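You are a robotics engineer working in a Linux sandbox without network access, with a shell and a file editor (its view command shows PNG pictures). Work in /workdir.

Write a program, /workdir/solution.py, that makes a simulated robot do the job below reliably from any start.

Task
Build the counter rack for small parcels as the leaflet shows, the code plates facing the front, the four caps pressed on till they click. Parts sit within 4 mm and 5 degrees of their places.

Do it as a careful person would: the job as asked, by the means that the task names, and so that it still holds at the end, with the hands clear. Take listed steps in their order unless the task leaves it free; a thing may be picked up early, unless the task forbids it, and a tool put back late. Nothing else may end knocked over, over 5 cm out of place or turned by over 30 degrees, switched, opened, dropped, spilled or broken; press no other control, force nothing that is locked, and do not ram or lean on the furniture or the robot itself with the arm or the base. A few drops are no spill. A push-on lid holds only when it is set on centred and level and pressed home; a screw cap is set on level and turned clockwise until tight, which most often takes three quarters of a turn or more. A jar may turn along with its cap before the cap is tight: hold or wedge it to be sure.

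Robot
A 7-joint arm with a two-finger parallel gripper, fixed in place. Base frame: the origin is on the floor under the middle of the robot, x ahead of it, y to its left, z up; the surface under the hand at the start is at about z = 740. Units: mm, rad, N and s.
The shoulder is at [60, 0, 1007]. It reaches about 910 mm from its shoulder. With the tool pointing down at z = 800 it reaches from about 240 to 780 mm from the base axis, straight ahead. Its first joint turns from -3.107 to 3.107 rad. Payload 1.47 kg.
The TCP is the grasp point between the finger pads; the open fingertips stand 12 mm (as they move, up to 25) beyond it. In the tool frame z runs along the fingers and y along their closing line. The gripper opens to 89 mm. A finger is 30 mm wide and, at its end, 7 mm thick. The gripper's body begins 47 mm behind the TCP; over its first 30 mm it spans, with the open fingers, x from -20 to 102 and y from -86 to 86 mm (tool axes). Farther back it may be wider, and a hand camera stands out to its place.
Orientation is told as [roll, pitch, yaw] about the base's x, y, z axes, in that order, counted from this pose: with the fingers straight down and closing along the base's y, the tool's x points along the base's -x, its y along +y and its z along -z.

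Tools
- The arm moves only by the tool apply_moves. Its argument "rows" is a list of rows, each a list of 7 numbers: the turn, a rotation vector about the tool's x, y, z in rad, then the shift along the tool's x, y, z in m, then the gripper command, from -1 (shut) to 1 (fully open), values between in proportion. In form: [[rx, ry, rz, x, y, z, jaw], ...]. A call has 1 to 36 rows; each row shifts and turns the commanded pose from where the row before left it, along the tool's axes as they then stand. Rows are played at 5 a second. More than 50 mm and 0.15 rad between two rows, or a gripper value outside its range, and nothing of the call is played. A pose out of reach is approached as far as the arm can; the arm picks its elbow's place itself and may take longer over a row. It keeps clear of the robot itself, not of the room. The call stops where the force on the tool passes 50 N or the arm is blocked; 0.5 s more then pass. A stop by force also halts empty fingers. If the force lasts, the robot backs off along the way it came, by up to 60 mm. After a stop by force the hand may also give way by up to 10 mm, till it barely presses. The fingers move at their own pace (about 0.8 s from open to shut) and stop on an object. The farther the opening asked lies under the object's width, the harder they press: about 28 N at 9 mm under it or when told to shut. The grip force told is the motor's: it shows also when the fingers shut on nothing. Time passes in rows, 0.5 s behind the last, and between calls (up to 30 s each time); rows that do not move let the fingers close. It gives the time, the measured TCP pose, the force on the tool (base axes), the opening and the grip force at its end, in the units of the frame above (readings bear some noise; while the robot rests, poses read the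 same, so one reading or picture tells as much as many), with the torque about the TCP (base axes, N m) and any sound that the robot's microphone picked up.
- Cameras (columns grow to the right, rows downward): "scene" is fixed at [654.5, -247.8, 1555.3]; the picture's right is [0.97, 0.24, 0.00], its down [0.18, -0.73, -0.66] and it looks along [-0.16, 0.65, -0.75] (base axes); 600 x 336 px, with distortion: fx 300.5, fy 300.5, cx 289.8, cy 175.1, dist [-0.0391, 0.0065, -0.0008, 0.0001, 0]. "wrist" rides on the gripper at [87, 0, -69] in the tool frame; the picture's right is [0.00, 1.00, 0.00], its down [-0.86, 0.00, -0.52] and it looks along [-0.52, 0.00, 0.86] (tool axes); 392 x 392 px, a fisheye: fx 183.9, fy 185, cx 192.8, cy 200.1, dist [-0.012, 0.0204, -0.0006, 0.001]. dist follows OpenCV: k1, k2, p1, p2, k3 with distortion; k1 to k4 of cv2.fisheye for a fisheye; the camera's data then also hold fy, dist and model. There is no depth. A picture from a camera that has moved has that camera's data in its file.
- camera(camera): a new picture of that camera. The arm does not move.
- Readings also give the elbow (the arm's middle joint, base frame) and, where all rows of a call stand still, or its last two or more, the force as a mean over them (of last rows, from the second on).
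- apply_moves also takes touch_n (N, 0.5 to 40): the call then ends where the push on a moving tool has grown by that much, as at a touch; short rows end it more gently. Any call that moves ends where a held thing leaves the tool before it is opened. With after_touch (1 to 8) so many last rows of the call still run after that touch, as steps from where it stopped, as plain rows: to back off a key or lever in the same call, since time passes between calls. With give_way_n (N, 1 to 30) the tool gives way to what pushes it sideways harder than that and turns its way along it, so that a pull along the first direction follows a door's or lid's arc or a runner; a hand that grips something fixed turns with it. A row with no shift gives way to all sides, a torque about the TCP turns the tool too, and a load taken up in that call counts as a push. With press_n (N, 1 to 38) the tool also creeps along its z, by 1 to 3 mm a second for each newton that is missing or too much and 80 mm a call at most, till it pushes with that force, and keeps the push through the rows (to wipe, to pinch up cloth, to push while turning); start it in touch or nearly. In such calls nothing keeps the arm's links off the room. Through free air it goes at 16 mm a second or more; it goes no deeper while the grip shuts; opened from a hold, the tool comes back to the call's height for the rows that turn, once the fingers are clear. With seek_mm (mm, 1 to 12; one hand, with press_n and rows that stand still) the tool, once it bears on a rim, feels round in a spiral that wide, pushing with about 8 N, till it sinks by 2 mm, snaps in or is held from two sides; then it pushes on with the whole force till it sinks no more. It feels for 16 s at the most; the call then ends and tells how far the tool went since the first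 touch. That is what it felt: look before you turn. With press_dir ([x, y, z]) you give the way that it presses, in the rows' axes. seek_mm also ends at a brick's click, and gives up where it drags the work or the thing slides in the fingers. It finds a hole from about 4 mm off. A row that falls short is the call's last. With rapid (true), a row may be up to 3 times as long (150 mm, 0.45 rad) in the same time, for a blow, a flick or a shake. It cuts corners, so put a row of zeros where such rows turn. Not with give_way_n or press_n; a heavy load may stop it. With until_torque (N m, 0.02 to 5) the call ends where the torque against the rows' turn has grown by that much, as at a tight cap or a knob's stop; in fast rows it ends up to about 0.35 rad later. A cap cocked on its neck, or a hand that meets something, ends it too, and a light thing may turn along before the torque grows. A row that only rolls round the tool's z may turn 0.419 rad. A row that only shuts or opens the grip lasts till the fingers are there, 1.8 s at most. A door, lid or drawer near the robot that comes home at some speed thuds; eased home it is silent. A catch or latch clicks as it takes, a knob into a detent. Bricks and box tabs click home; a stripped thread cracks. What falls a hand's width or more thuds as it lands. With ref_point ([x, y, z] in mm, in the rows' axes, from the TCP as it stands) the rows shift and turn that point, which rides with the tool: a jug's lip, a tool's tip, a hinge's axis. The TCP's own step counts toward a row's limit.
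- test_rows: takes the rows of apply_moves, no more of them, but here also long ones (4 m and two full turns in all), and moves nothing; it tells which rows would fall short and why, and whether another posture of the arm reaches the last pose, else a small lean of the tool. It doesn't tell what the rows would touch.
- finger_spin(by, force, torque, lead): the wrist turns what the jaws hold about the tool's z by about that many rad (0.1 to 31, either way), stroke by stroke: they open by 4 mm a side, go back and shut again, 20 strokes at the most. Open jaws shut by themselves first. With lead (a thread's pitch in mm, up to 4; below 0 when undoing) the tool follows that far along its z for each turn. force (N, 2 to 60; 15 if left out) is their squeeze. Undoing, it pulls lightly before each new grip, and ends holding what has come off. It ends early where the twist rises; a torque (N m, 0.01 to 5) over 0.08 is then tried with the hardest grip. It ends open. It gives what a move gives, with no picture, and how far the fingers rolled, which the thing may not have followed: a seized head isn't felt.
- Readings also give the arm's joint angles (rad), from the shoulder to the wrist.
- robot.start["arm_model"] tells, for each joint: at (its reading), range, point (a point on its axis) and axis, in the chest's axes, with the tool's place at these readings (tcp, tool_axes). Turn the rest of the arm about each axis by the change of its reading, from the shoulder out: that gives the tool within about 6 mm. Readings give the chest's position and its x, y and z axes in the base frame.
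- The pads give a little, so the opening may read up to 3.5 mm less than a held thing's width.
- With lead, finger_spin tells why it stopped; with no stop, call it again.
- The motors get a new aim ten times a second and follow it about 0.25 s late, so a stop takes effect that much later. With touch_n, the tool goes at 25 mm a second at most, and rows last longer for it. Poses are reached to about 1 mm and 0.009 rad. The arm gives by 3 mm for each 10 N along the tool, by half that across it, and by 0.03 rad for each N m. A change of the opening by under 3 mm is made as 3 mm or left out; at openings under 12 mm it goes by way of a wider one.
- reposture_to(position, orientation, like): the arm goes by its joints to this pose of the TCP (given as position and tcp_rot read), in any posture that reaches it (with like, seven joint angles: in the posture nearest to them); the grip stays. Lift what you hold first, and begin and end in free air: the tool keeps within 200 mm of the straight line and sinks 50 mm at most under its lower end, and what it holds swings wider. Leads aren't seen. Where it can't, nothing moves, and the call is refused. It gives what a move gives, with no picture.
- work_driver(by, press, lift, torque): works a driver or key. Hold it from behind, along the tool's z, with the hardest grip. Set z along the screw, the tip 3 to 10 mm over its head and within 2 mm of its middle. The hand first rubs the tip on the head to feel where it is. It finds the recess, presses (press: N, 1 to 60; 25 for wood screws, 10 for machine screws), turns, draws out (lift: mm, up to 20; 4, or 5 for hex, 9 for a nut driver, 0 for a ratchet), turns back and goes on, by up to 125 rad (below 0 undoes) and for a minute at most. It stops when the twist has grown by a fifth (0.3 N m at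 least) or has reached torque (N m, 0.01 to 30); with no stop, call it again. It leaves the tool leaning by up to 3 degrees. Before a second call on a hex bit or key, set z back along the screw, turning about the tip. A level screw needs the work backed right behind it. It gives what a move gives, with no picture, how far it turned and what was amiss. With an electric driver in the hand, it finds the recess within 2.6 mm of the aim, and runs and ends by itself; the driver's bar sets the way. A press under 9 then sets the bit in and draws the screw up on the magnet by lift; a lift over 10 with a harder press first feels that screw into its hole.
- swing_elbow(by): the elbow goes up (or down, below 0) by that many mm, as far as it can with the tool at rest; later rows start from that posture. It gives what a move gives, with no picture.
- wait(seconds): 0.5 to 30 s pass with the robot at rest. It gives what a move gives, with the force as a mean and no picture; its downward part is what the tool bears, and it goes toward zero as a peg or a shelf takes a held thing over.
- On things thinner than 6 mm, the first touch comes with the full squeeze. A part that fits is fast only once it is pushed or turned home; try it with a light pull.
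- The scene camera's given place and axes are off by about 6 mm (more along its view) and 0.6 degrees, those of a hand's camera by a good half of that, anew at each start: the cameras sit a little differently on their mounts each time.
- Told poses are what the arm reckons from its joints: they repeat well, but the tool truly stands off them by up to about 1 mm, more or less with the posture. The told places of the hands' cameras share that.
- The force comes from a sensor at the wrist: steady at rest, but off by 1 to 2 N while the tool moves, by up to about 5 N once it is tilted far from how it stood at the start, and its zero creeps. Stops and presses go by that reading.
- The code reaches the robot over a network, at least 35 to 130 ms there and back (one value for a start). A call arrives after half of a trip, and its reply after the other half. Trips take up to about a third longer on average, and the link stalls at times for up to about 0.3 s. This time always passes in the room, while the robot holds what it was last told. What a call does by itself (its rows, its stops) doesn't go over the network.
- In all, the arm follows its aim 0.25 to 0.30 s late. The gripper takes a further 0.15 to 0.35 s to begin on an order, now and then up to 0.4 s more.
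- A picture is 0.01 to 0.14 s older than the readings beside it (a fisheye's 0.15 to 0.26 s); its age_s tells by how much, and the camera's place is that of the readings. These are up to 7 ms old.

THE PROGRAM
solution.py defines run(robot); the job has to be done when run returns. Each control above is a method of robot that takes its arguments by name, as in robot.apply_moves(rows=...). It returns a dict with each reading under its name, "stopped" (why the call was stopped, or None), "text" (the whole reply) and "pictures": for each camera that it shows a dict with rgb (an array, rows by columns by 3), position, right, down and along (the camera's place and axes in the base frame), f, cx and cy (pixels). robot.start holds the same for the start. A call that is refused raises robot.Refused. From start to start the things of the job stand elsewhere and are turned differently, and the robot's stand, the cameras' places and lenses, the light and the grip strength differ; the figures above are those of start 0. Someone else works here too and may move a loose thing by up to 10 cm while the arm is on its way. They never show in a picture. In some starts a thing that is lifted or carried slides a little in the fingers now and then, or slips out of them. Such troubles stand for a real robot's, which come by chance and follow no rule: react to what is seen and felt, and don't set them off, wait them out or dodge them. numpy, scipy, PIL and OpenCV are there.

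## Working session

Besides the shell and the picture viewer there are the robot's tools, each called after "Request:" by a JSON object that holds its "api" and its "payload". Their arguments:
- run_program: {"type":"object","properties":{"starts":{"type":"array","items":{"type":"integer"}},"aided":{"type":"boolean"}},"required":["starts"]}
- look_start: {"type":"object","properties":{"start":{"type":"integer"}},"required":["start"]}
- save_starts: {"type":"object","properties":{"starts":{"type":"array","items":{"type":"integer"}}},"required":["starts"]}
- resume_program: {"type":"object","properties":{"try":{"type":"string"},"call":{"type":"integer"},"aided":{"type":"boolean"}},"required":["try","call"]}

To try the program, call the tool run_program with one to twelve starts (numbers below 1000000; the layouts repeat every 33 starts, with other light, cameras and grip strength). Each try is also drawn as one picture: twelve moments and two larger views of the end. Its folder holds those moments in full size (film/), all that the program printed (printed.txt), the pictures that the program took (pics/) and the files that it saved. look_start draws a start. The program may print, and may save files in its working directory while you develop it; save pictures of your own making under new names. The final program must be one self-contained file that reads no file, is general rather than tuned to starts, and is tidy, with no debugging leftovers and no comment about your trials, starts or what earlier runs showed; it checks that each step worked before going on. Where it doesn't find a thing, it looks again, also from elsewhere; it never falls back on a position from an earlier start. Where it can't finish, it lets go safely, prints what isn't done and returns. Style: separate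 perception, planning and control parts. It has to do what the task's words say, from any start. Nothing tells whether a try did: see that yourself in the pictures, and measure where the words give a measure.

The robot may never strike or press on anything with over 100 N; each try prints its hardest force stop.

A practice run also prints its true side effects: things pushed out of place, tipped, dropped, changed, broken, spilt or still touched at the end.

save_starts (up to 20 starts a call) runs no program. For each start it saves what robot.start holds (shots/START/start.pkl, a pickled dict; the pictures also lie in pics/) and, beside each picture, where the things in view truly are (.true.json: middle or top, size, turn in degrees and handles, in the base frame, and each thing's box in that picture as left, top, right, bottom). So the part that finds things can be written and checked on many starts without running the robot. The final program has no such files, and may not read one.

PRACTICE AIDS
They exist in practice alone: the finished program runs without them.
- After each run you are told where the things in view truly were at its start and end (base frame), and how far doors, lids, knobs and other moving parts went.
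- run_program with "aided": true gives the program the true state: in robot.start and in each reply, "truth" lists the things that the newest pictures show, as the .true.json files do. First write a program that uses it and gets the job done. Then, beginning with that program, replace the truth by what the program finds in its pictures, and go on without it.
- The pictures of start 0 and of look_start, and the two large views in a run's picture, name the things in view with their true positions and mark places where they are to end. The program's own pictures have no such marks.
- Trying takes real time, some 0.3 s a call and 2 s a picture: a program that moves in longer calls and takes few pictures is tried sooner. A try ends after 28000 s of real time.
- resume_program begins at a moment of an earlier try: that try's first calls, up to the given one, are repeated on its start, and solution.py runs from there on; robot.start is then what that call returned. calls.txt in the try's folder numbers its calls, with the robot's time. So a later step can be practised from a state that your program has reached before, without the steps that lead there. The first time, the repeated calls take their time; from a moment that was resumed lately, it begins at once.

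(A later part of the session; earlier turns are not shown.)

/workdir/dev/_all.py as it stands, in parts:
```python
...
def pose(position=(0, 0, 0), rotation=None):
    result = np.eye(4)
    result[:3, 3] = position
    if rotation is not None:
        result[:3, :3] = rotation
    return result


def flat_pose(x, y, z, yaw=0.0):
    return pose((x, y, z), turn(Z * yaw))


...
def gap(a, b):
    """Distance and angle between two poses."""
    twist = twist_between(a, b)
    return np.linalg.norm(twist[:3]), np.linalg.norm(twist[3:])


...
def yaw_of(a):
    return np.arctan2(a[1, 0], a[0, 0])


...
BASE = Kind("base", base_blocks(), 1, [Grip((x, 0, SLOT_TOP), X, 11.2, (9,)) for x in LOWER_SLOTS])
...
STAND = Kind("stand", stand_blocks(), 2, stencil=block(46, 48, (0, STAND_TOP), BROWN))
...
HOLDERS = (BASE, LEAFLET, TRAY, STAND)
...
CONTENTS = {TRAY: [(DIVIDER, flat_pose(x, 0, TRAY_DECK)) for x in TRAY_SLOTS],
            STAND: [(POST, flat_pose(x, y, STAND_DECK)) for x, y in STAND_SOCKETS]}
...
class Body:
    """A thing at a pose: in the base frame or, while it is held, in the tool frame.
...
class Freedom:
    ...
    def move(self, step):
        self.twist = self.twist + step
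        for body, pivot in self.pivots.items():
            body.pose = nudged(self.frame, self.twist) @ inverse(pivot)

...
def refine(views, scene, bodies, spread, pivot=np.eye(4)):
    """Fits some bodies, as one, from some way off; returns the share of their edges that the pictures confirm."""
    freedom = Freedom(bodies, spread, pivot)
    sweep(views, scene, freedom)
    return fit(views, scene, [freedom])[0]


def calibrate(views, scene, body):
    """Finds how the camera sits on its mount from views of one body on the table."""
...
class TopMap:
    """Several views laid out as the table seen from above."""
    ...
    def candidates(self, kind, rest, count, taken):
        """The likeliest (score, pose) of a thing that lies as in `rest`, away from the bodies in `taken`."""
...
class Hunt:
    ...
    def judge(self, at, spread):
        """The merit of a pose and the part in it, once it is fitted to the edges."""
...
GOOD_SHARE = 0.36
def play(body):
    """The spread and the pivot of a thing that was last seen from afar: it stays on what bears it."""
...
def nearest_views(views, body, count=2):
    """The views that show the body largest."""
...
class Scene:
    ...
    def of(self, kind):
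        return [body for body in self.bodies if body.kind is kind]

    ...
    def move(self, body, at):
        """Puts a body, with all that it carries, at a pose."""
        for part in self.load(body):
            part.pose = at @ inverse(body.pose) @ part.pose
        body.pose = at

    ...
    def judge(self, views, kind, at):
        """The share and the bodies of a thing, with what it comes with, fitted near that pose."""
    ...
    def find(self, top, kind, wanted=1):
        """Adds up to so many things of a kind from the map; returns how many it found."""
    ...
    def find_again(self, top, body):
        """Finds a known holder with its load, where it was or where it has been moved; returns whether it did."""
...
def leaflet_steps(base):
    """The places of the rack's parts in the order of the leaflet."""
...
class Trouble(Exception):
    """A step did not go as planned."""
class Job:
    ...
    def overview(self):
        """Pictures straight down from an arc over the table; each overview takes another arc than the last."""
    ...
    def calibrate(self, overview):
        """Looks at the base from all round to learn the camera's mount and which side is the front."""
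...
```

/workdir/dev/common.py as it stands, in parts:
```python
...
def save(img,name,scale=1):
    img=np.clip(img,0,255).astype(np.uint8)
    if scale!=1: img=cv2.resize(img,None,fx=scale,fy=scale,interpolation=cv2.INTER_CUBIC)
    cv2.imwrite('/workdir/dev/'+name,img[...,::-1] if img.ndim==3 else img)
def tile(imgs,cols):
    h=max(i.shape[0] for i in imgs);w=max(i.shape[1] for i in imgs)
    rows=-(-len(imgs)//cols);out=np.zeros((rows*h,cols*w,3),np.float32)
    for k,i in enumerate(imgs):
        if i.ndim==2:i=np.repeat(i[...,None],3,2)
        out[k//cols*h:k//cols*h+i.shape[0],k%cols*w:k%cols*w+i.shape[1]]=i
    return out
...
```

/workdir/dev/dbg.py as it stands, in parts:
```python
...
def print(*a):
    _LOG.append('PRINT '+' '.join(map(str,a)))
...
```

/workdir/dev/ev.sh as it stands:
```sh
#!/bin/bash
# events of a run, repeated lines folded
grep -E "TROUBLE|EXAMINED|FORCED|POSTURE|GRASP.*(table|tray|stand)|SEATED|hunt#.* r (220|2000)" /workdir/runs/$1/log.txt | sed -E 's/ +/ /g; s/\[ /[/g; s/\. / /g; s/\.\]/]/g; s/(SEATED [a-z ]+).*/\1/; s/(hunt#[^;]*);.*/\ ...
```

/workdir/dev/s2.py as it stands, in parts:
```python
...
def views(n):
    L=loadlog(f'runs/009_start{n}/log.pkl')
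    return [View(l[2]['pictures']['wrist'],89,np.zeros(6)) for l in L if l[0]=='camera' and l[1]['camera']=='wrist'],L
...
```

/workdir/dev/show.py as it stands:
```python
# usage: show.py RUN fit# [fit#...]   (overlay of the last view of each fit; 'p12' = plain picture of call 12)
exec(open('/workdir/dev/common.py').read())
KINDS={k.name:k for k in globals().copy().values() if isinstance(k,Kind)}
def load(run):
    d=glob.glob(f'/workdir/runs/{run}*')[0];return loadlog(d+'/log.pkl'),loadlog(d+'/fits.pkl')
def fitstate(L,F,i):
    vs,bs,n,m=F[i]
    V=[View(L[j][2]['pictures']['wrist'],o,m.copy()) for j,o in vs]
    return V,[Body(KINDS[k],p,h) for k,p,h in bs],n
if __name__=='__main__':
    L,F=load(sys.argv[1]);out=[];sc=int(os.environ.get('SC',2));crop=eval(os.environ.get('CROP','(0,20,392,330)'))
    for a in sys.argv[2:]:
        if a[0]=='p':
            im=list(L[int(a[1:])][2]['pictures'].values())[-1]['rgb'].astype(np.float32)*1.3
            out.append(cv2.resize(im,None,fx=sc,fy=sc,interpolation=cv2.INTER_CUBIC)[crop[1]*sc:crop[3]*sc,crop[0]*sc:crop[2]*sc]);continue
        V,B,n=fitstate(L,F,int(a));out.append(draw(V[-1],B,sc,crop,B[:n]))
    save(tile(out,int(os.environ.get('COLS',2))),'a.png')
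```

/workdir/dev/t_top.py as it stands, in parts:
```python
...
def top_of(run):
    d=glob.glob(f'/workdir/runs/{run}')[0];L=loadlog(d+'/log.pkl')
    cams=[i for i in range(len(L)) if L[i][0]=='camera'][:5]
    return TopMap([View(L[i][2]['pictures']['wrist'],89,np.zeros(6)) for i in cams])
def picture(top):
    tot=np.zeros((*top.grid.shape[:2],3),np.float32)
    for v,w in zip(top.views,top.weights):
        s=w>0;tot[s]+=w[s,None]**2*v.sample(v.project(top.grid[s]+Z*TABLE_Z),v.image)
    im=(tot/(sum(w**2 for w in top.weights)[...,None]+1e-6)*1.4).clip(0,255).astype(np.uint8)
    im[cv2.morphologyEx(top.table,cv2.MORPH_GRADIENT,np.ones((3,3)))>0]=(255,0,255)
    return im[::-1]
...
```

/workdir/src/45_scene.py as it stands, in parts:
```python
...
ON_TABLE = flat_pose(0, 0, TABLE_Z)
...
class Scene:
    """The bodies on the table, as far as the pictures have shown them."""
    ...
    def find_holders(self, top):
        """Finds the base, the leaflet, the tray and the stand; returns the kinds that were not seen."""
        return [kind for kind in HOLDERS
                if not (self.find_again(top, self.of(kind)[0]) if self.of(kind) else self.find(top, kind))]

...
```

Request:
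{"api": "run_program", "payload": {"starts": [24,27,29,31,32,2]}}

```text
start 24: the program ran to its end; ended at 1672 s after 703 calls; force stops 0; side effects: none; picture: runs/034_start24/film.png
truly, at the start (base frame, mm): rack base middle [510.0, 356.0, 762.0], turned 130.0 degrees; rack post middle [378.0, 609.0, 833.0], turned -45.0 degrees; rack post middle [415.0, 572.0, 833.0], turned -45.0 degrees; rack post middle [339.0, 569.0, 833.0], turned -45.0 degrees; rack post middle [375.0, 532.0, 833.0], turned -45.0 degrees; front beam middle [307.0, 241.0, 753.0], turned -43.0 degrees; rear beam middle [387.0, 294.0, 753.0], turned 136.0 degrees; shelf panel middle [214.0, 489.0, 764.0], turned 45.0 degrees; wire back middle [143.0, 623.0, 766.0], turned 70.0 degrees; shelf divider middle [663.0, 242.0, 768.0], turned -45.0 degrees; shelf divider middle [692.0, 214.0, 768.0], turned -45.0 degrees; shelf divider middle [720.0, 185.0, 768.0], turned -45.0 degrees; shelf divider middle [748.0, 157.0, 768.0], turned -45.0 degrees; shelf divider middle [776.0, 129.0, 768.0], turned -45.0 degrees; code plate middle [602.0, 141.0, 763.0], turned -45.0 degrees; code plate middle [675.0, 67.0, 763.0], turned -45.0 degrees
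truly, at the end (base frame, mm): rack base middle [510.0, 356.0, 762.0], turned 130.0 degrees; rack post middle [383.0, 412.0, 844.0], turned -50.0 degrees; rack post middle [477.0, 491.0, 844.0], turned 130.0 degrees; rack post middle [543.0, 221.0, 844.0], turned -50.0 degrees; rack post middle [638.0, 300.0, 843.0], turned -50.0 degrees; front beam middle [559.0, 397.0, 853.0], turned 130.0 degrees; rear beam middle [463.0, 317.0, 853.0], turned -50.0 degrees; shelf panel middle [510.0, 357.0, 865.0], turned -50.0 degrees; wire back middle [463.0, 316.0, 892.0], turned 130.0 degrees; shelf divider middle [474.0, 399.0, 779.0], turned -50.0 degrees; shelf divider middle [535.0, 326.0, 887.0], turned -50.0 degrees; shelf divider middle [485.0, 387.0, 887.0], turned -50.0 degrees; code plate middle [566.0, 404.0, 861.0], turned 130.0 degrees; post cap middle [638.0, 300.0, 928.0], turned -51.0 degrees; post cap middle [383.0, 413.0, 929.0], turned 130.0 degrees; post cap middle [544.0, 221.0, 929.0], turned 130.0 degrees
seated 19 calls 704 cpu 475 troubles ['post slipped out of the fingers*1', 'wire back slipped out of the finge*1', 're back was not found*1', 'cap slipped out of the fingers*3', 'posture*1', 'cap is not where it was seen*1']

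start 27: the program ran to its end; ended at 1003 s after 404 calls; force stops 0; side effects: none; picture: runs/034_start27/film.png
truly, at the start (base frame, mm): rack base middle [522.0, 340.0, 762.0], turned -43.0 degrees; rack post middle [378.0, 609.0, 833.0], turned -45.0 degrees; rack post middle [415.0, 572.0, 833.0], turned -45.0 degrees; rack post middle [339.0, 569.0, 833.0], turned -45.0 degrees; rack post middle [375.0, 532.0, 833.0], turned -45.0 degrees; front beam middle [312.0, 263.0, 753.0], turned -34.0 degrees; rear beam middle [450.0, 237.0, 753.0], turned 133.0 degrees; shelf panel middle [243.0, 676.0, 749.0], turned 17.0 degrees; wire back middle [557.0, 515.0, 766.0], turned 141.0 degrees; shelf divider middle [663.0, 242.0, 768.0], turned -45.0 degrees; shelf divider middle [692.0, 214.0, 768.0], turned -45.0 degrees; shelf divider middle [720.0, 185.0, 768.0], turned -45.0 degrees; shelf divider middle [748.0, 157.0, 768.0], turned -45.0 degrees; shelf divider middle [776.0, 129.0, 768.0], turned -45.0 degrees; code plate middle [602.0, 141.0, 763.0], turned -45.0 degrees; code plate middle [675.0, 67.0, 763.0], turned -45.0 degrees
truly, at the end (base frame, mm): rack base middle [522.0, 340.0, 762.0], turned -43.0 degrees; rack post middle [655.0, 300.0, 843.0], turned -43.0 degrees; rack post middle [570.0, 210.0, 843.0], turned -43.0 degrees; rack post middle [474.0, 471.0, 843.0], turned -44.0 degrees; rack post middle [388.0, 381.0, 843.0], turned -43.0 degrees; front beam middle [478.0, 294.0, 853.0], turned -43.0 degrees; rear beam middle [565.0, 385.0, 853.0], turned 137.0 degrees; shelf panel middle [523.0, 341.0, 865.0], turned -43.0 degrees; wire back middle [557.0, 515.0, 766.0], turned 141.0 degrees; shelf divider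 middle [481.0, 379.0, 779.0], turned -43.0 degrees; shelf divider middle [522.0, 341.0, 779.0], turned -44.0 degrees; shelf divider middle [563.0, 302.0, 779.0], turned -43.0 degrees; shelf divider middle [496.0, 368.0, 887.0], turned -43.0 degrees; shelf divider middle [551.0, 316.0, 887.0], turned -43.0 degrees; code plate middle [469.0, 289.0, 779.0], turned -44.0 degrees; code plate middle [471.0, 287.0, 861.0], turned -43.0 degrees
seated 14 calls 405 cpu 353 troubles ['green code plate slipped out of th*1', 'rear beam slipped out of the finge*1', 'purple code plate slipped out of t*1', 'slid divider 6*1', 'e is no free way for the arm*58', 'arm cannot get a view*11']

start 29: the program ran to its end; ended at 4123 s after 1563 calls; force stops 0; side effects: none; picture: runs/034_start29/film.png
truly, at the start (base frame, mm): rack base middle [484.0, 400.0, 762.0], turned -48.0 degrees; rack post middle [343.0, 644.0, 833.0], turned -45.0 degrees; rack post middle [380.0, 607.0, 833.0], turned -45.0 degrees; rack post middle [303.0, 605.0, 833.0], turned -45.0 degrees; rack post middle [340.0, 568.0, 833.0], turned -45.0 degrees; front beam middle [270.0, 320.0, 753.0], turned -39.0 degrees; rear beam middle [357.0, 336.0, 753.0], turned 135.0 degrees; shelf panel middle [178.0, 525.0, 764.0], turned 45.0 degrees; wire back middle [205.0, 768.0, 766.0], turned 42.0 degrees; shelf divider middle [628.0, 277.0, 768.0], turned -45.0 degrees; shelf divider middle [656.0, 249.0, 768.0], turned -45.0 degrees; shelf divider middle [684.0, 221.0, 768.0], turned -45.0 degrees; shelf divider middle [713.0, 192.0, 768.0], turned -45.0 degrees; shelf divider middle [741.0, 164.0, 768.0], turned -45.0 degrees; code plate middle [566.0, 176.0, 763.0], turned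 -45.0 degrees; code plate middle [640.0, 103.0, 763.0], turned -45.0 degrees
truly, at the end (base frame, mm): rack base middle [484.0, 400.0, 762.0], turned -48.0 degrees; rack post middle [614.0, 347.0, 843.0], turned -48.0 degrees; rack post middle [448.0, 534.0, 843.0], turned -48.0 degrees; rack post middle [521.0, 265.0, 843.0], turned -48.0 degrees; rack post middle [355.0, 452.0, 843.0], turned -48.0 degrees; front beam middle [437.0, 357.0, 853.0], turned -48.0 degrees; rear beam middle [531.0, 441.0, 853.0], turned 132.0 degrees; shelf panel middle [485.0, 399.0, 865.0], turned -49.0 degrees; wire back middle [531.0, 441.0, 892.0], turned 132.0 degrees; shelf divider middle [446.0, 443.0, 779.0], turned -48.0 degrees; shelf divider middle [486.0, 399.0, 779.0], turned 132.0 degrees; shelf divider middle [523.0, 356.0, 779.0], turned -48.0 degrees; shelf divider middle [460.0, 428.0, 887.0], turned -48.0 degrees; shelf divider middle [510.0, 371.0, 887.0], turned -49.0 degrees; code plate middle [429.0, 351.0, 774.0], turned -48.0 degrees; code plate middle [430.0, 350.0, 861.0], turned -48.0 degrees
seated 18 calls 1564 cpu 1396 troubles ['divider slipped out of the fingers*1', 'divider is not where it was seen*1', 'post slipped out of the fingers*1', 'rear beam slipped out of the finge*2', 'posture*2', 'front beam slipped out of the fing*1', 'ont beam was not found*1', 'shelf panel slipped out of the fin*1', 'purple code plate slipped out of t*2', 'slid divider 15*1', 'wire back slipped out of the finge*1', 'cap slipped out of the fingers*3']

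start 31: the program ran to its end; ended at 1919 s after 763 calls; force stops 0; side effects: rack mesh on the floor; picture: runs/034_start31/film.png
truly, at the start (base frame, mm): rack base middle [489.0, 370.0, 762.0], turned -46.0 degrees; rack post middle [378.0, 609.0, 833.0], turned -45.0 degrees; rack post middle [415.0, 572.0, 833.0], turned -45.0 degrees; rack post middle [339.0, 569.0, 833.0], turned -45.0 degrees; rack post middle [375.0, 532.0, 833.0], turned -45.0 degrees; front beam middle [363.0, 204.0, 753.0], turned -38.0 degrees; rear beam middle [486.0, 189.0, 753.0], turned 128.0 degrees; shelf panel middle [214.0, 489.0, 764.0], turned 45.0 degrees; wire back middle [174.0, 662.0, 766.0], turned -143.0 degrees; shelf divider middle [663.0, 242.0, 768.0], turned -45.0 degrees; shelf divider middle [692.0, 214.0, 768.0], turned -45.0 degrees; shelf divider middle [720.0, 185.0, 768.0], turned -45.0 degrees; shelf divider middle [748.0, 157.0, 768.0], turned -45.0 degrees; shelf divider middle [776.0, 129.0, 768.0], turned -45.0 degrees; code plate middle [602.0, 141.0, 763.0], turned -45.0 degrees; code plate middle [675.0, 67.0, 763.0], turned -45.0 degrees
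truly, at the end (base frame, mm): rack base middle [489.0, 370.0, 762.0], turned -46.0 degrees; rack post middle [620.0, 324.0, 843.0], turned -46.0 degrees; rack post middle [531.0, 238.0, 843.0], turned -136.0 degrees; rack post middle [446.0, 504.0, 843.0], turned -46.0 degrees; rack post middle [357.0, 417.0, 843.0], turned -46.0 degrees; front beam middle [443.0, 326.0, 853.0], turned -46.0 degrees; rear beam middle [534.0, 413.0, 853.0], turned 134.0 degrees; shelf panel middle [489.0, 370.0, 865.0], turned -46.0 degrees; wire back middle [-135.0, 519.0, 12.0], turned -121.0 degrees; shelf divider middle [463.0, 398.0, 887.0], turned -46.0 degrees; shelf divider middle [516.0, 344.0, 887.0], turned -46.0 degrees; code plate middle [436.0, 319.0, 774.0], turned -46.0 degrees; code plate middle [436.0, 319.0, 861.0], turned -46.0 degrees; post cap middle [494.0, 58.0, 747.0], turned -53.0 degrees; post cap middle [530.0, 32.0, 747.0], turned -38.0 degrees; post cap middle [653.0, 26.0, 747.0], turned -20.0 degrees
seated 14 calls 764 cpu 574 troubles ['slid post 29*1', 'post slipped out of the fingers*1', 'posture*3', 'post does not go into its place*1', 'rear beam slipped out of the finge*1', 'front beam slipped out of the fing*2', 'shelf panel slipped out of the fin*1', 'purple code plate slipped out of t*1', 'wire back slipped out of the finge*1', 're back was not found*11']

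start 32: the program ran to its end; ended at 342 s after 139 calls; force stops 0; side effects: none; picture: runs/034_start32/film.png
truly, at the start (base frame, mm): rack base middle [554.0, 367.0, 762.0], turned -40.0 degrees; rack post middle [414.0, 573.0, 833.0], turned -45.0 degrees; rack post middle [450.0, 537.0, 833.0], turned -45.0 degrees; rack post middle [374.0, 534.0, 833.0], turned -45.0 degrees; rack post middle [411.0, 497.0, 833.0], turned -45.0 degrees; front beam middle [359.0, 215.0, 753.0], turned -53.0 degrees; rear beam middle [455.0, 253.0, 753.0], turned 146.0 degrees; shelf panel middle [249.0, 454.0, 764.0], turned 45.0 degrees; wire back middle [171.0, 556.0, 766.0], turned 59.0 degrees; shelf divider middle [699.0, 206.0, 768.0], turned -45.0 degrees; shelf divider middle [727.0, 178.0, 768.0], turned -45.0 degrees; shelf divider middle [755.0, 150.0, 768.0], turned -45.0 degrees; shelf divider middle [783.0, 122.0, 768.0], turned -45.0 degrees; shelf divider middle [812.0, 93.0, 768.0], turned -45.0 degrees; code plate middle [637.0, 105.0, 763.0], turned -45.0 degrees; code plate middle [711.0, 32.0, 763.0], turned -45.0 degrees
truly, at the end (base frame, mm): rack base middle [554.0, 367.0, 762.0], turned -40.0 degrees; rack post middle [414.0, 573.0, 833.0], turned -45.0 degrees; rack post middle [450.0, 537.0, 833.0], turned -45.0 degrees; rack post middle [374.0, 534.0, 833.0], turned -45.0 degrees; rack post middle [411.0, 497.0, 833.0], turned -45.0 degrees; front beam middle [359.0, 215.0, 753.0], turned -53.0 degrees; rear beam middle [455.0, 253.0, 753.0], turned 146.0 degrees; shelf panel middle [249.0, 454.0, 764.0], turned 45.0 degrees; wire back middle [171.0, 556.0, 766.0], turned 59.0 degrees; shelf divider middle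 [699.0, 206.0, 768.0], turned -45.0 degrees; shelf divider middle [727.0, 178.0, 768.0], turned -45.0 degrees; shelf divider middle [755.0, 150.0, 768.0], turned -45.0 degrees; shelf divider middle [783.0, 122.0, 768.0], turned -45.0 degrees; shelf divider middle [812.0, 93.0, 768.0], turned -45.0 degrees; code plate middle [637.0, 105.0, 763.0], turned -45.0 degrees; code plate middle [711.0, 32.0, 763.0], turned -45.0 degrees
seated 0 calls 140 cpu 163 troubles ['posture*1', 'stand was not found*12']

start 2: the program ran to its end; ended at 2244 s after 885 calls; force stops 0; side effects: none; picture: runs/034_start2/film.png
truly, at the start (base frame, mm): rack base middle [558.0, 315.0, 762.0], turned -45.0 degrees; rack post middle [414.0, 573.0, 833.0], turned -45.0 degrees; rack post middle [450.0, 537.0, 833.0], turned -45.0 degrees; rack post middle [374.0, 534.0, 833.0], turned -45.0 degrees; rack post middle [411.0, 497.0, 833.0], turned -45.0 degrees; front beam middle [370.0, 224.0, 753.0], turned -41.0 degrees; rear beam middle [445.0, 245.0, 753.0], turned 141.0 degrees; shelf panel middle [249.0, 454.0, 764.0], turned 45.0 degrees; wire back middle [225.0, 652.0, 766.0], turned -126.0 degrees; shelf divider middle [699.0, 206.0, 768.0], turned -45.0 degrees; shelf divider middle [727.0, 178.0, 768.0], turned -45.0 degrees; shelf divider middle [755.0, 150.0, 768.0], turned -45.0 degrees; shelf divider middle [783.0, 122.0, 768.0], turned -45.0 degrees; shelf divider middle [812.0, 93.0, 768.0], turned -45.0 degrees; code plate middle [637.0, 105.0, 763.0], turned -45.0 degrees; code plate middle [711.0, 32.0, 763.0], turned -45.0 degrees
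truly, at the end (base frame, mm): rack base middle [558.0, 315.0, 762.0], turned -45.0 degrees; rack post middle [690.0, 269.0, 843.0], turned -45.0 degrees; rack post middle [602.0, 182.0, 843.0], turned -45.0 degrees; rack post middle [514.0, 447.0, 843.0], turned -45.0 degrees; rack post middle [426.0, 359.0, 843.0], turned -45.0 degrees; front beam middle [512.0, 269.0, 853.0], turned -45.0 degrees; rear beam middle [602.0, 358.0, 853.0], turned 135.0 degrees; shelf panel middle [558.0, 315.0, 865.0], turned -45.0 degrees; wire back middle [602.0, 358.0, 892.0], turned 135.0 degrees; shelf divider middle [558.0, 315.0, 779.0], turned -45.0 degrees; shelf divider middle [598.0, 275.0, 779.0], turned -45.0 degrees; shelf divider middle [532.0, 342.0, 887.0], turned -45.0 degrees; shelf divider middle [585.0, 288.0, 887.0], turned -45.0 degrees; code plate middle [505.0, 262.0, 774.0], turned -45.0 degrees; code plate middle [505.0, 263.0, 861.0], turned -45.0 degrees; post cap middle [690.0, 269.0, 928.0], turned -45.0 degrees
seated 19 calls 886 cpu 699 troubles ['divider slipped out of the fingers*2', 'divider had to be slid*3', 'divider is not where it was seen*2', 'post slipped out of the fingers*1', 'rear beam slipped out of the finge*1', 'purple code plate slipped out of t*1', 'purple code plate had to be slid*2', 'purple code plate did not come bet*1', 'posture*1', 'cap slipped out of the fingers*1']
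```

```bash
cd /workdir; cat src/40_search.py; cat src/45_scene.py | head -90; cat dev/t_top.py
```

```text
# ======================================================================================
# Perception: the search for things on the table by their colour and outline
# ======================================================================================

PALETTE = (TABLE, LILAC, WHITE, RED, BLUE, YELLOW, GREEN, PURPLE, BROWN, CREAM, DARK)
MAP_CORNER, MAP_SIZE = np.array([-150.0, -750.0]), np.array([1200.0, 1800.0])


def map_at(cells, points):
    """The values that a map of the whole area, of any fineness, has under the points."""
    rows, columns = cells.shape
    steps = np.rint((points[..., :2] - MAP_CORNER) * (columns / MAP_SIZE[0])).astype(int)
    return cells[steps[..., 1].clip(0, rows - 1), steps[..., 0].clip(0, columns - 1)]


def colour_shares(image):
    """How much each pixel looks like each colour of the palette, with the table as the grey card."""
    green = (image[..., 1] > 1.1 * image[..., ::2].max(-1)) & (image[..., 1] > 45)
    if green.sum() > 2000:
        image = image * np.array(TABLE, np.float32) / np.median(image[green], axis=0)
    palette = np.array(PALETTE, np.float32)
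    square, along = (image ** 2).sum(-1, keepdims=True), image @ palette.T
    darkest = np.where([colour in (RED, BLUE, YELLOW, BROWN, DARK) for colour in PALETTE], 0.45, 0.7)
    lightest = np.where([colour in (RED, BLUE, YELLOW, GREEN, PURPLE) for colour in PALETTE], 1.7, 1.25)
    scale = np.clip(along / (palette ** 2).sum(1), darkest.astype(np.float32), lightest.astype(np.float32))
    miss = (square - 2 * scale * along + scale ** 2 * (palette ** 2).sum(1)) / (square + 900)
    likeness = (1 + miss / 0.05 ** 2) ** -3
    return likeness / (likeness.sum(-1, keepdims=True) + 1e-3)


class TopMap:
    """Several views laid out as the table seen from above."""

    CELL = 4.0

    def __init__(self, views, table=None):
        self.views = views
        columns, rows = (np.arange(0, size, self.CELL) for size in MAP_SIZE)
        self.grid = np.stack(np.meshgrid(columns, rows, [0.0]), -1)[:, :, 0] + np.r_[MAP_CORNER, 0]
        self.shares = [colour_shares(view.image) for view in views]
        self.weights = [self.weight_of(view) for view in views]
        self.table = self.find_table() if table is None else table

    def weight_of(self, view):
        points = self.grid[::3, ::3] + Z * (TABLE_Z + 15)
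        hidden = view.render([view.hand], points.reshape(-1, 3))[2].reshape(points.shape[:2]) >= 0
        clear = cv2.erode((view.shows(view.project(points)) & ~hidden).astype(np.float32), np.ones((3, 3)))
        weight = clear * (400 / np.linalg.norm(points - view.camera[:3, 3], axis=-1)) ** 4
        return cv2.resize(weight.astype(np.float32), self.grid.shape[1::-1])

    def layer(self, colour, heights):
        """The share of a colour over each cell, as a mean over the heights and the views."""
        total = np.zeros(self.grid.shape[:2], np.float32)
        for view, shares, weight in zip(self.views, self.shares, self.weights):
            image, seen = shares[..., PALETTE.index(WHITE if colour == STEEL else colour)].copy(), weight > 0
            for height in heights:
                total[seen] += weight[seen] * view.sample(view.project(self.grid[seen] + Z * height), image)
        return total / (len(heights) * (sum(self.weights) + 0.01))

    def find_table(self):
        """The cells of the table: a rectangle round its colour, square to the longest side of that colour's hull."""
        green = cv2.morphologyEx((self.layer(TABLE, [TABLE_Z]) > 0.65).astype(np.uint8), cv2.MORPH_OPEN, np.ones((4, 4)))
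        patches = cv2.connectedComponents(cv2.dilate(green, np.ones((13, 13))))[1] * green
        green = patches == np.bincount(patches[green > 0], minlength=1).argmax()
        hull = cv2.approxPolyDP(cv2.convexHull(self.grid[green][:, :2].astype(np.float32)), 10, True)[:, 0] @ [1, 1j]
        side = max(hull - np.roll(hull, 1), key=abs)
        table = np.ones(green.shape, np.uint8)
        for angle in np.angle([side, side * 1j]):
            steps = np.rint(self.grid @ turn(Z * angle)[:, 0] / (2 * self.CELL)).astype(int)
            counts = np.bincount(steps[green] - steps.min())
            full = np.flatnonzero(counts >= 0.2 * counts.max()) + steps.min()
            table &= (steps >= full[0]) & (steps <= full[-1])
        return table

    def footprint(self, corners, origin, size):
        """The share of each cell that lies under the blocks, in a grid of that origin and size."""
        fine = np.zeros(4 * np.array(size), np.uint8)
        for points in corners:
            pixels = np.rint((points[:, :2] - origin) * 4 / self.CELL + 1.5).astype(np.int32)
            cv2.fillConvexPoly(fine, cv2.convexHull(pixels), 1)
        return cv2.resize(fine.astype(np.float32), size[::-1], interpolation=cv2.INTER_AREA)

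    def kernel(self, corners, rim):
        """Positive on the blocks' footprint and negative on a rim round it."""
        half = int(np.linalg.norm(corners[..., :2], axis=-1).max() / self.CELL) + 5
        inside = self.footprint(corners, -half * self.CELL, (2 * half + 1,) * 2)
        ring = cv2.dilate(inside, np.ones((9, 9))) - cv2.dilate(inside, np.ones((3, 3)))
        return inside / inside.sum() - rim * ring / ring.sum()

    def candidates(self, kind, rest, count, taken):
        """The likeliest (score, pose) of a thing that lies as in `rest`, away from the bodies in `taken`."""
        free = self.table.astype(np.float32)
        for body in taken:
            free *= 1 - self.footprint(apply(body.pose, body.shape.corners), MAP_CORNER, free.shape)
        colours = sorted({colour for _, colour in kind.stencil})
        groups = [apply(rest, [corners for corners, own in kind.stencil if own == colour]) for colour in colours]
        radius = max(np.linalg.norm(corners[..., :2], axis=-1).max() for corners in groups)
        yaws = np.arange(0, 2 * np.pi if len(colours) > 1 else np.pi, min(0.26, 8 / radius))
        scores = np.zeros((len(yaws), *free.shape), np.float32)
        for colour, corners in zip(colours, groups):
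            low, high = corners[..., 2].min(), corners[..., 2].max()
            layer = self.layer(colour, low + (high - low) * np.array([0.15, 0.5, 0.85])) * free / len(colours)
            for score, yaw in zip(scores, yaws):
                kernel = self.kernel(corners @ turn(Z * yaw).T, rim=len(colours) == 1)
                score += cv2.filter2D(layer, -1, kernel, borderType=cv2.BORDER_CONSTANT)
        best, found = scores.max(0), []
        while len(found) < count and best.max() > 0.1:
            row, column = np.unravel_index(best.argmax(), best.shape)
            x, y, _ = self.grid[row, column]
            found.append((best[row, column], flat_pose(x, y, 0, yaws[scores[:, row, column].argmax()]) @ rest))
            cv2.circle(best, (int(column), int(row)), int(np.clip(0.3 * radius, 20, 40) / self.CELL), 0, -1)
        return found


# ======================================================================================
# Perception: where everything is
# ======================================================================================

ON_TABLE = flat_pose(0, 0, TABLE_Z)
HALF_TURN = flat_pose(0, 0, 0, np.pi)
STANDING = (1.5, 1.5, 0.5, 0.001, 0.001, 0.008)
SETTLED = (0.3, 0.3, 0.3, 0.001, 0.001, 0.002)
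SEATED = (1.0, 1.0, 0.7, 0.008, 0.008, 0.008)
IN_SLOT = (1.5, 1.5, 0.4, 0.015, 0.015, 0.015)
GRIPPED = (0.8, 0.3, 0.8, 0.003, 0.005, 0.003)
SLID = (0.8, 0.3, 1.2, 0.003, 0.025, 0.003)
GOOD_SHARE = 0.36


def play(body):
    """The spread and the pivot of a thing that was last seen from afar: it stays on what bears it."""
    if body.carrier:
        return IN_SLOT, np.eye(4)
    yaw = yaw_of(body.pose) if abs(body.pose[2, 0]) < 0.7 else yaw_of(body.pose @ flat_pose(0, 0, 0, QUARTER))
    pivot = inverse(body.pose) @ flat_pose(*body.middle, yaw)
    radius = np.linalg.norm(apply(inverse(pivot), body.shape.corners)[..., :2], axis=-1).max()
    if body.kind is PANEL:
        return (4.0, 4.0, 5.0, 0.06, 0.06, 0.025), pivot
    return (4.0, 4.0, 0.2, 0.001, 0.001, np.clip(5 / radius, 0.025, 0.3)), pivot


def nearest_views(views, body, count=2):
    """The views that show the body largest."""
    def size(view):
        points = apply(body.pose, body.shape.edge_points[::5])
        seen = view.shows(view.project(points)) & (view.render([view.hand], points)[2] < 0)
        return seen.mean() / np.linalg.norm(body.middle - view.camera[:3, 3])
    return sorted(views, key=size, reverse=True)[:count]


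def telling_share(view, scene, part, way):
    """The share of a held part's edges that the picture confirms, among those that a slide that way would move."""
    outline = Outline(view, part, scene)
    if not len(outline):
        return 0.0
    outline.match(1.5)
    motion = np.abs(outline.linearise()[1][:, :3] @ (way @ part.pose[:3, :3]))
    weight = outline.weight * np.minimum(motion / 0.5, 1) ** 2
    return (weight * outline.strength * np.exp(-(outline.offset / 0.9) ** 2)).sum() / (weight.sum() + 0.1)


def bite_of(part, grasp, down):
    """How far a held part can slide down before it leaves the fingertips."""
    tips = np.array([(x, 0, fingertip_reach(grasp.grip.width)) for x in (-15, 15)])
    return (tips @ down).max() - (apply(part.pose, part.shape.corners) @ down).min()


def refine_held(view, scene, part, grasp):
    """Fits the held part where it was, unless the picture clearly shows that it slid; returns how far it slid."""
    before, down = grasp.hold, unit(-view.tool[2, :3] * [1, 0, 1])
    part.pose, slid = before, (before @ grasp.tool)[:3, 3] @ down
    slides = np.arange(min(0.0, 1.5 - slid), min(bite_of(part, grasp, down), 48), 3.0)
    fits = []
    for slide, spread, handicap in [(0.0, GRIPPED, 0.0)] + [(slide, SLID, 0.17) for slide in slides]:
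        part.pose = shifted(before, down * slide)
        refine([view], scene, [part], spread, grasp.pads)
        fits.append((telling_share(view, scene, part, down) - handicap, part.pose))
        if fits[0][0] > 0.5:
            break
    part.pose = max(fits, key=lambda entry: entry[0])[1]
    if part.pose is not fits[0][1]:
        grasp.hold = grasp.between_pads(part.pose)
    return ((part.pose - before) @ grasp.pads)[:3, 3] @ down


class Scene:
    """The bodies on the table, as far as the pictures have shown them."""

    def __init__(self):
        self.bodies, self.table, self.last_seen = [], None, {}

    def of(self, kind):
        return [body for body in self.bodies if body.kind is kind]

    def without(self, *bodies):
        return [body for body in self.bodies if body not in bodies]

    def load(self, carrier):
        return [body for body in self.bodies if body.carrier is carrier]

    def loose(self):
        """The parts that lie on their own."""
        return [body for body in self.load(None) if body.kind in KIT and not body.held]

exec(open('/workdir/dev/show.py').read().split("if __name__")[0])
def top_of(run):
    d=glob.glob(f'/workdir/runs/{run}')[0];L=loadlog(d+'/log.pkl')
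    cams=[i for i in range(len(L)) if L[i][0]=='camera'][:5]
    return TopMap([View(L[i][2]['pictures']['wrist'],89,np.zeros(6)) for i in cams])
def picture(top):
    tot=np.zeros((*top.grid.shape[:2],3),np.float32)
    for v,w in zip(top.views,top.weights):
        s=w>0;tot[s]+=w[s,None]**2*v.sample(v.project(top.grid[s]+Z*TABLE_Z),v.image)
    im=(tot/(sum(w**2 for w in top.weights)[...,None]+1e-6)*1.4).clip(0,255).astype(np.uint8)
    im[cv2.morphologyEx(top.table,cv2.MORPH_GRADIENT,np.ones((3,3)))>0]=(255,0,255)
    return im[::-1]
if __name__=='__main__':
    save(tile([cv2.resize(picture(top_of(r))[:400],None,fx=.6,fy=.6,interpolation=cv2.INTER_AREA) for r in sys.argv[1:]],8),'a.png')
```

```bash
cd /workdir; sed -n 90,190p src/45_scene.py; cat > dev/t_c.py <<'E'
src=open('/workdir/dev/t_top.py').read();exec(src[:src.rindex("if __name__")])
top=top_of('034_start32');sc=Scene()
print([k.name for k in sc.find_holders(top)],[(b.kind.name,b.middle) for b in sc.bodies])
for s,p in top.candidates(STAND,ON_TABLE,6,sc.bodies):print(round(s,2),p[:2,3],np.degrees(yaw_of(p)))
save(tile([cv2.resize(picture(top)[100:330,40:270],(392,392)),top.views[2].image.astype(np.uint8),top.views[3].image.astype(np.uint8)],3),'a.png')
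E
python dev/t_c.py
```

```text
    def move(self, body, at):
        """Puts a body, with all that it carries, at a pose."""
        for part in self.load(body):
            part.pose = at @ inverse(body.pose) @ part.pose
        body.pose = at

    def track(self, views, body, spread=None):
        """Fits a body with its load near where it was; returns whether the pictures show it there."""
        before, (usual, pivot) = body.pose, play(body)
        confirmed = refine(views, self.bodies, [body] + self.load(body), spread or usual, pivot) >= GOOD_SHARE
        if not confirmed:
            self.move(body, before)
        return confirmed

    def judge(self, views, kind, at):
        """The share and the bodies of a thing, with what it comes with, fitted near that pose."""
        body = Body(kind, at)
        bodies = [body] + [Body(part, at @ place, carrier=body) for part, place in CONTENTS.get(kind, [])]
        views = nearest_views(views, body)
        if kind is PANEL:
            refine(views, self.bodies, bodies, *play(body))
        return refine(views, self.bodies, bodies, *play(body)), bodies

    def find(self, top, kind, wanted=1):
        """Adds up to so many things of a kind from the map; returns how many it found."""
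        rest = shifted(ON_TABLE, Z * 10) if kind is PANEL else ON_TABLE
        turns = {BASE: (0, np.pi), FRONT_BEAM: (0, np.pi), REAR_BEAM: (0, np.pi), STAND: (0, np.pi / 2)}.get(kind, (0,))
        judged, found = [], []
        for score, start in top.candidates(kind, rest, 2 * wanted + 1, self.bodies):
            for angle in turns:
                share, bodies = self.judge(top.views, kind, start @ flat_pose(0, 0, 0, angle))
                judged.append((share + score, share, bodies))
            if wanted == 1 and max(entry[1] for entry in judged) > 0.6:
                break
        for _, share, bodies in sorted(judged, key=lambda entry: -entry[0]):
            if share >= GOOD_SHARE and len(found) < wanted and all(gap(bodies[0].pose, at)[0] > 20 for at in found):
                found.append(bodies[0].pose)
                bodies[0].leads[2:3] = 0
                self.bodies += bodies
        return len(found)

    def find_again(self, top, body):
        """Finds a known holder with its load, where it was or where it has been moved; returns whether it did."""
        before = body.pose
        starts = [min((at @ flat_pose(0, 0, 0, k * np.pi / 2) for k in range(4)), key=lambda at: gap(at, before)[1])
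                  for _, at in top.candidates(body.kind, ON_TABLE, 3, self.without(body, *self.load(body)))]
        for start in [before] + starts:
            self.move(body, start)
            if self.track(nearest_views(top.views, body), body):
                return True
        self.move(body, before)
        return False

    def find_holders(self, top):
        """Finds the base, the leaflet, the tray and the stand; returns the kinds that were not seen."""
        return [kind for kind in HOLDERS
                if not (self.find_again(top, self.of(kind)[0]) if self.of(kind) else self.find(top, kind))]

    def missing(self):
        """One entry for each part of the kit whose place is not known."""
        return [kind for kind, count in KIT.items() for _ in range(count - len(self.of(kind)))]

    def find_parts(self, top):
        """Finds the parts that stand on the table as they came."""
        for kind in dict.fromkeys(self.missing()):
            self.find(top, kind, self.missing().count(kind))

    def lose(self, part):
        """Takes a part out of the scene, but remembers how it last stood."""
        self.bodies.remove(part)
        self.last_seen[part.kind] = part

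    def confirm_loose(self, top):
        """Forgets the loose parts that are no longer where they were, and adds the panel's trestle once it is bare."""
        for part in self.loose():
            before = part.pose
            if not self.track(nearest_views(top.views, part), part):
                self.lose(part)
            elif gap(before, part.pose)[0] < 2:
                part.pose = before
        if not self.of(TRESTLE):
            self.find(top, TRESTLE)

    def read_plates(self, view, tray):
        """Adds the plates in the tray's pockets, each with the colour and the facing that the picture shows."""
        plates = []
        for x, y in TRAY_POCKETS:
            options = [Body(kind, tray.pose @ flat_pose(x, y, TRAY_DECK, yaw), carrier=tray)
                       for kind in (GREEN_PLATE, PURPLE_PLATE) for yaw in (0, np.pi)]
            plates.append(min(options, key=lambda plate: colour_miss(view, self.bodies, plate)))
        if plates[0].kind is not plates[1].kind:
            self.bodies += plates
        return plates[0].kind is not plates[1].kind

['stand'] [('base', array([552.7 , 367.97, 761.86])), ('leaflet', array([745.8 , 473.24, 872.38])), ('tray', array([723.75, 121.03, 747.16])), ('divider', array([695.82, 205.88, 767.91])), ('divider', array([723.93, 177.42, 767.91])), ('divider', array([752.03, 148.96, 767.91])), ('divider', array([780.14, 120.5 , 767.91])), ('divider', array([808.25,  92.04, 767.92]))]
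0.38 [410. 526.] 48.26135651322931
0.32 [426. 510.] 130.99511053590808
0.31 [390. 530.] 68.944795018899
0.3 [406. 506.] 110.3116720302384
0.25 [406. 546.] 130.99511053590808
0.24 [430. 530.] 103.4171925283485
```

View /workdir/dev/a.png

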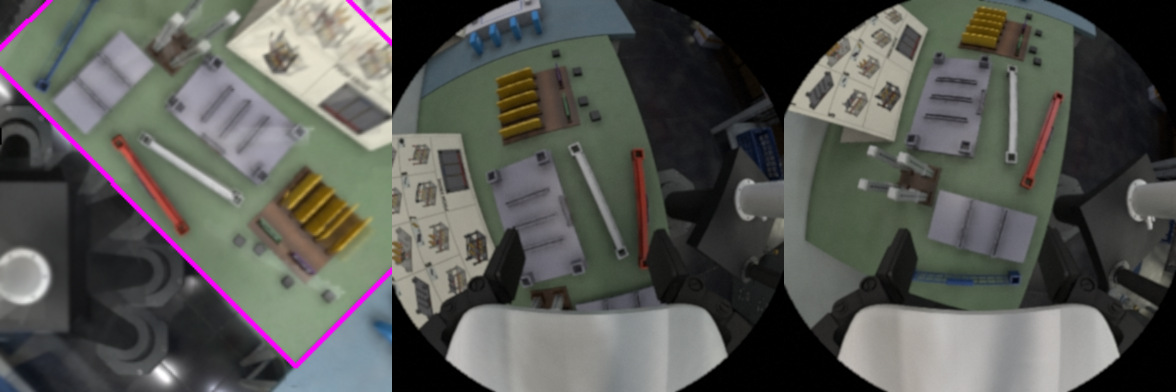

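```bash
cd /workdir; cat > dev/t_c.py <<'E'
src=open('/workdir/dev/t_top.py').read();exec(src[:src.rindex("if __name__")])
top=top_of('034_start32');sc=Scene();sc.find_holders(top)
for s,p in top.candidates(STAND,ON_TABLE,3,sc.bodies)+[(0,flat_pose(412,535,740,np.pi/4))]:
  for a in (0,np.pi/2):
    sh,b=sc.judge(top.views,STAND,p@flat_pose(0,0,0,a));print(round(s,2),p[:2,3],round(sh,2),b[0].pose[:2,3],np.degrees(yaw_of(b[0].pose)))
for v in top.views:
    b=Body(STAND,flat_pose(412,535,740,-np.pi/4));B=[b]+[Body(k,b.pose@p,carrier=b) for k,p in CONTENTS[STAND]]
    print(v in nearest_views(top.views,b),refine([v],sc.bodies,B,*play(b)),b.pose[:2,3])
E
python dev/t_c.py; sed -n 1,60p src/30_camera.py | grep -n "SLACK\|MOUNT"
```

```text
0.38 [410. 526.] 0.29 [413.21 530.34] 45.157052764204074
0.38 [410. 526.] 0.31 [413.47 532.13] 135.8883406384989
0.32 [426. 510.] 0.17 [424.13 521.95] 134.49785008610885
0.32 [426. 510.] 0.16 [420.27 517.79] -141.7801616943721
0.31 [390. 530.] 0.15 [402.8  534.58] 58.42378657685635
0.31 [390. 530.] 0.16 [401.62 532.5 ] 153.28100008194863
0 [412. 535.] 0.29 [413.16 530.57] 45.0209106596376
0 [412. 535.] 0.32 [413.44 532.41] 135.61709213832813
False 0.0 [412. 535.]
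False 0.0 [412. 535.]
True 0.2817141116187045 [415.15 531.48]
True 0.36767447156810307 [412.38 533.  ]
False 0.4559973787426202 [407.71 534.34]
6:CAMERA_MOUNT = pose((86.8, 0.0, -69.3), turn(np.array([-0.4262, -0.4262, 1.5290])))
11:ARM_SLACK = np.repeat([0.35, 0.0005], 3)
12:MOUNT_SPREAD = np.repeat([3.5, 0.007], 3)
25:        self.tool = self.told @ inverse(CAMERA_MOUNT)
```

```bash
cd /workdir; cat > dev/t_c.py <<'E'
src=open('/workdir/dev/t_top.py').read();exec(src[:src.rindex("if __name__")])
import multiprocessing as mp
def one(r):
  try:
    top=top_of(r);sc=Scene();out=[]
    for kind in HOLDERS:
        J=[(sc.judge(top.views,kind,p@flat_pose(0,0,0,a)),s) for s,p in top.candidates(kind,ON_TABLE,3,sc.bodies) for a in {BASE:(0,np.pi),STAND:(0,np.pi/2)}.get(kind,(0,))]
        (sh,b),s=max(J,key=lambda e:e[0][0]+e[1]);wrong=max([e[0][0] for e in J if gap(e[0][1][0].pose,b[0].pose)[0]>8]+[0])
        sc.bodies+=b;out.append(f'{sh:.2f}/{wrong:.2f}')
    return r+' '+' '.join(out)
  except Exception as e:return r+' '+repr(e)[:40]
R={}
for d in sorted(glob.glob('runs/*/log.pkl')):
    r=d.split('/')[1]
    if r[:3] not in('032','033'):R[r.split('_')[1]]=r
with mp.Pool(6) as p:print('\n'.join(p.map(one,R.values())))
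E
nproc; OMP_NUM_THREADS=1 timeout 550 python dev/t_c.py
```

```text
2
019_start1 0.76/0.33 0.76/0.63 0.75/0.29 0.66/0.38
030_start11 0.47/0.27 0.83/0.44 0.62/0.22 0.47/0.29
009_start12 0.64/0.24 0.80/0.48 0.53/0.29 0.46/0.27
009_start13 0.69/0.37 0.88/0.44 0.68/0.21 0.59/0.29
009_start19 0.70/0.21 0.75/0.46 0.56/0.26 0.55/0.25
009_start22 0.68/0.23 0.58/0.38 0.68/0.25 0.52/0.32
009_start25 0.70/0.30 0.84/0.56 0.58/0.22 0.54/0.33
034_start27 0.50/0.25 0.85/0.48 0.65/0.27 0.57/0.32
009_start28 0.53/0.21 0.81/0.48 0.49/0.17 0.45/0.21
020_start3 0.68/0.27 0.77/0.49 0.55/0.22 0.51/0.26
009_start30 0.46/0.26 0.70/0.39 0.52/0.21 0.47/0.27
009_start6 0.77/0.26 0.91/0.48 0.66/0.28 0.70/0.36
029_start0 0.77/0.36 0.93/0.51 0.76/0.28 0.73/0.37
034_start2 0.62/0.29 0.91/0.50 0.56/0.25 0.49/0.24
021_start4 0.67/0.37 0.82/0.47 0.62/0.18 0.53/0.27
030_start5 0.76/0.28 0.88/0.46 0.73/0.30 0.64/0.33
018_start7 0.69/0.22 0.86/0.54 0.65/0.23 0.62/0.29
019_start10 0.42/0.23 0.59/0.29 0.44/0.25 0.35/0.20
024_start8 0.15/0.16 0.10/0.07 0.13/0.06 0.00/0.00
020_start9 0.69/0.23 0.84/0.46 0.68/0.43 0.61/0.31
025_start14 0.42/0.30 0.79/0.50 0.61/0.26 0.50/0.36
028_start15 0.12/0.10 0.18/0.12 0.31/0.25 0.21/0.19
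025_start16 0.72/0.30 0.81/0.48 0.62/0.28 0.63/0.36
030_start17 0.61/0.28 0.69/0.39 0.58/0.23 0.49/0.25
029_start18 0.56/0.21 0.82/0.47 0.47/0.23 0.43/0.20
029_start20 0.73/0.28 0.88/0.52 0.66/0.38 0.65/0.36
031_start21 0.64/0.36 0.83/0.48 0.58/0.28 0.54/0.28
031_start23 0.67/0.34 0.87/0.55 0.64/0.25 0.63/0.34
034_start24 0.79/0.35 0.83/0.47 0.63/0.33 0.69/0.34
031_start26 0.58/0.33 0.54/0.34 0.64/0.22 0.55/0.36
034_start29 0.56/0.28 0.86/0.43 0.59/0.24 0.46/0.26
034_start31 0.63/0.35 0.86/0.49 0.50/0.38 0.43/0.27
034_start32 0.37/0.23 0.90/0.46 0.44/0.22 0.31/0.17
```

```bash
cd /workdir; python - <<'E'
import sys
sys.path.insert(0,'/workdir/dev'); from ed import sub
sub('45','''GOOD_SHARE = 0.36
''','''GOOD_SHARE, ROUGH_SHARE = 0.36, 0.2
''')
sub('45','''    def find(self, top, kind, wanted=1):''','''    def find(self, top, kind, wanted=1, least=GOOD_SHARE):''')
sub('45','''if share >= GOOD_SHARE and len(found)''','''if share >= least and len(found)''')
sub('45','''    def find_holders(self, top):
        """Finds the base, the leaflet, the tray and the stand; returns the kinds that were not seen."""
        return [kind for kind in HOLDERS
                if not (self.find_again(top, self.of(kind)[0]) if self.of(kind) else self.find(top, kind))]
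''','''    def find_holders(self, top):
        """Starts anew with the base, the leaflet, the tray and the stand; returns the kinds that were not seen."""
        self.bodies, self.table = [], top.table
        return [kind for kind in HOLDERS if not self.find(top, kind, least=ROUGH_SHARE)]

    def confirm_holders(self, top):
        for kind in HOLDERS:
            self.find_again(top, self.of(kind)[0])
''')
sub('45','''        """Finds a known holder with its load, where it was or where it has been moved; returns whether it did."""''','''        """Finds a known holder with its load, where it was or where it has been moved."""''')
sub('45','''                return True
        self.move(body, before)
        return False
''','''                return
        self.move(body, before)
''')
sub('80','''        top = TopMap(self.overview(), scene.table)
        for kind in scene.find_holders(top):
            if not scene.of(kind):
                raise Trouble(f"the {kind.name} was not found")
        scene.table = top.table
        if not self.steps:
            top = TopMap(top.views + self.calibrate(top.views), scene.table)
            scene.find_holders(top)
            self.steps = leaflet_steps(self.base)
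''','''        views = self.overview()
        if not self.steps:
            for kind in scene.find_holders(TopMap(views)):
                raise Trouble(f"the {kind.name} was not found")
            views += self.calibrate(views)
            self.steps = leaflet_steps(self.base)
        top = TopMap(views, scene.table)
        scene.confirm_holders(top)
''')
E
grep -n "find_holders" dev/*.py | head; X="POSTURE" dev/ev.sh 034_start27 250 330 | head -12;  X="POSTURE" dev/ev.sh 034_start31 380 520 | head -12; X="POSTURE" dev/ev.sh 034_start29 1000 1250 | head -40
```

```text
dev/_all.py:1205:    def find_holders(self, top):
dev/_all.py:2033:        for kind in scene.find_holders(top):
dev/_all.py:2039:            scene.find_holders(top)
254 SEATED front beam 
271 SEATED shelf panel 
280 FORCED DROP purple code plate [533.1 217.8 1023.1]
282 TROUBLE the purple code plate slipped out of the fingers
293 hunt#4 purple code plate r 220 1.10 [424 191 742] up[0.6 -0.8 -0 ]
301 EXAMINED 1.46 [423 191 742] up[0.6 -0.8 -0 ]
303 GRASP purple code plate at [0 1.9 24 ] out [0 1 0] w 64 tilt 50 slant 50 depth 2.7 open 86 -> tray[674 67 745] up[0 -0 1]
380 EXAMINED 1.28 [379 233 753] up[-0 0 1]
397 SEATED front beam 
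406 FORCED DROP shelf panel [248.6 464.9 1000.8]
408 TROUBLE the shelf panel slipped out of the fingers
419 hunt#8 shelf panel r 220 1.13 [234 448 763] up[-0 0 1]
427 EXAMINED 1.31 [233 448 764] up[-0 -0 1]
444 SEATED shelf panel 
453 FORCED DROP purple code plate [472.4 272.3 1026.7]
455 TROUBLE the purple code plate slipped out of the fingers
466 hunt#10 purple code plate r 220 0.91 [527 236 946] up[-0.7 0.6 -0.4]
474 EXAMINED 0.96 [529 238 949] up[0 0 1]
491 SEATED purple code plate 
1006 hunt#33 cap r 220 0.81 [567 32 754] up[-0.7 0.7 -0.1]
1014 EXAMINED 1.15 [567 33 751] up[-0.7 0.7 -0 ]
1033 SEATED cap 
1042 FORCED DROP cap [547.2 120.2 929.8]
1044 TROUBLE the cap slipped out of the fingers
1055 hunt#35 cap r 220 0.69 [567 126 754] up[-0.7 -0.4 -0.6]
1063 EXAMINED 0.94 [567 125 750] up[0.1 0.1 -1 ]
1065 GRASP cap at [11.5 0 0 ] out [-0 -0 -1] w 23 tilt -30 slant 20 depth 12.5 open 45 -> table[552 43 752] up[0 1 0]
1098 SEATED cap 
1117 SEATED cap 
1127 TROUBLE the cap slipped out of the fingers
1138 hunt#37 cap r 220 0.47 [644 247 767] up[0.3 1 -0.1]
1146 EXAMINED 0.86 [646 246 762] up[0.7 0.3 0.6]
1185 TROUBLE the cap does not click home
1198 hunt#39 cap r 220 0.49 [594 561 820] up[0.3 0.9 -0.3]
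1207 EXAMINED 0.47 [647 527 817] up[-0.5 -0.8 0 ]
1216 EXAMINED 0.39 [617 351 801] up[-0.8 -0.7 -0 ]
1225 hunt#42 cap r 2000 0.46 [603 567 811] up[0.6 0.6 -0.5]
1233 EXAMINED 0.37 [633 541 791] up[-0.7 -0.5 0.4]
1233 TROUBLE a cap was not found
1245 hunt#44 cap r 220 0.47 [654 530 813] up[0.9 0.3 -0.2]
```

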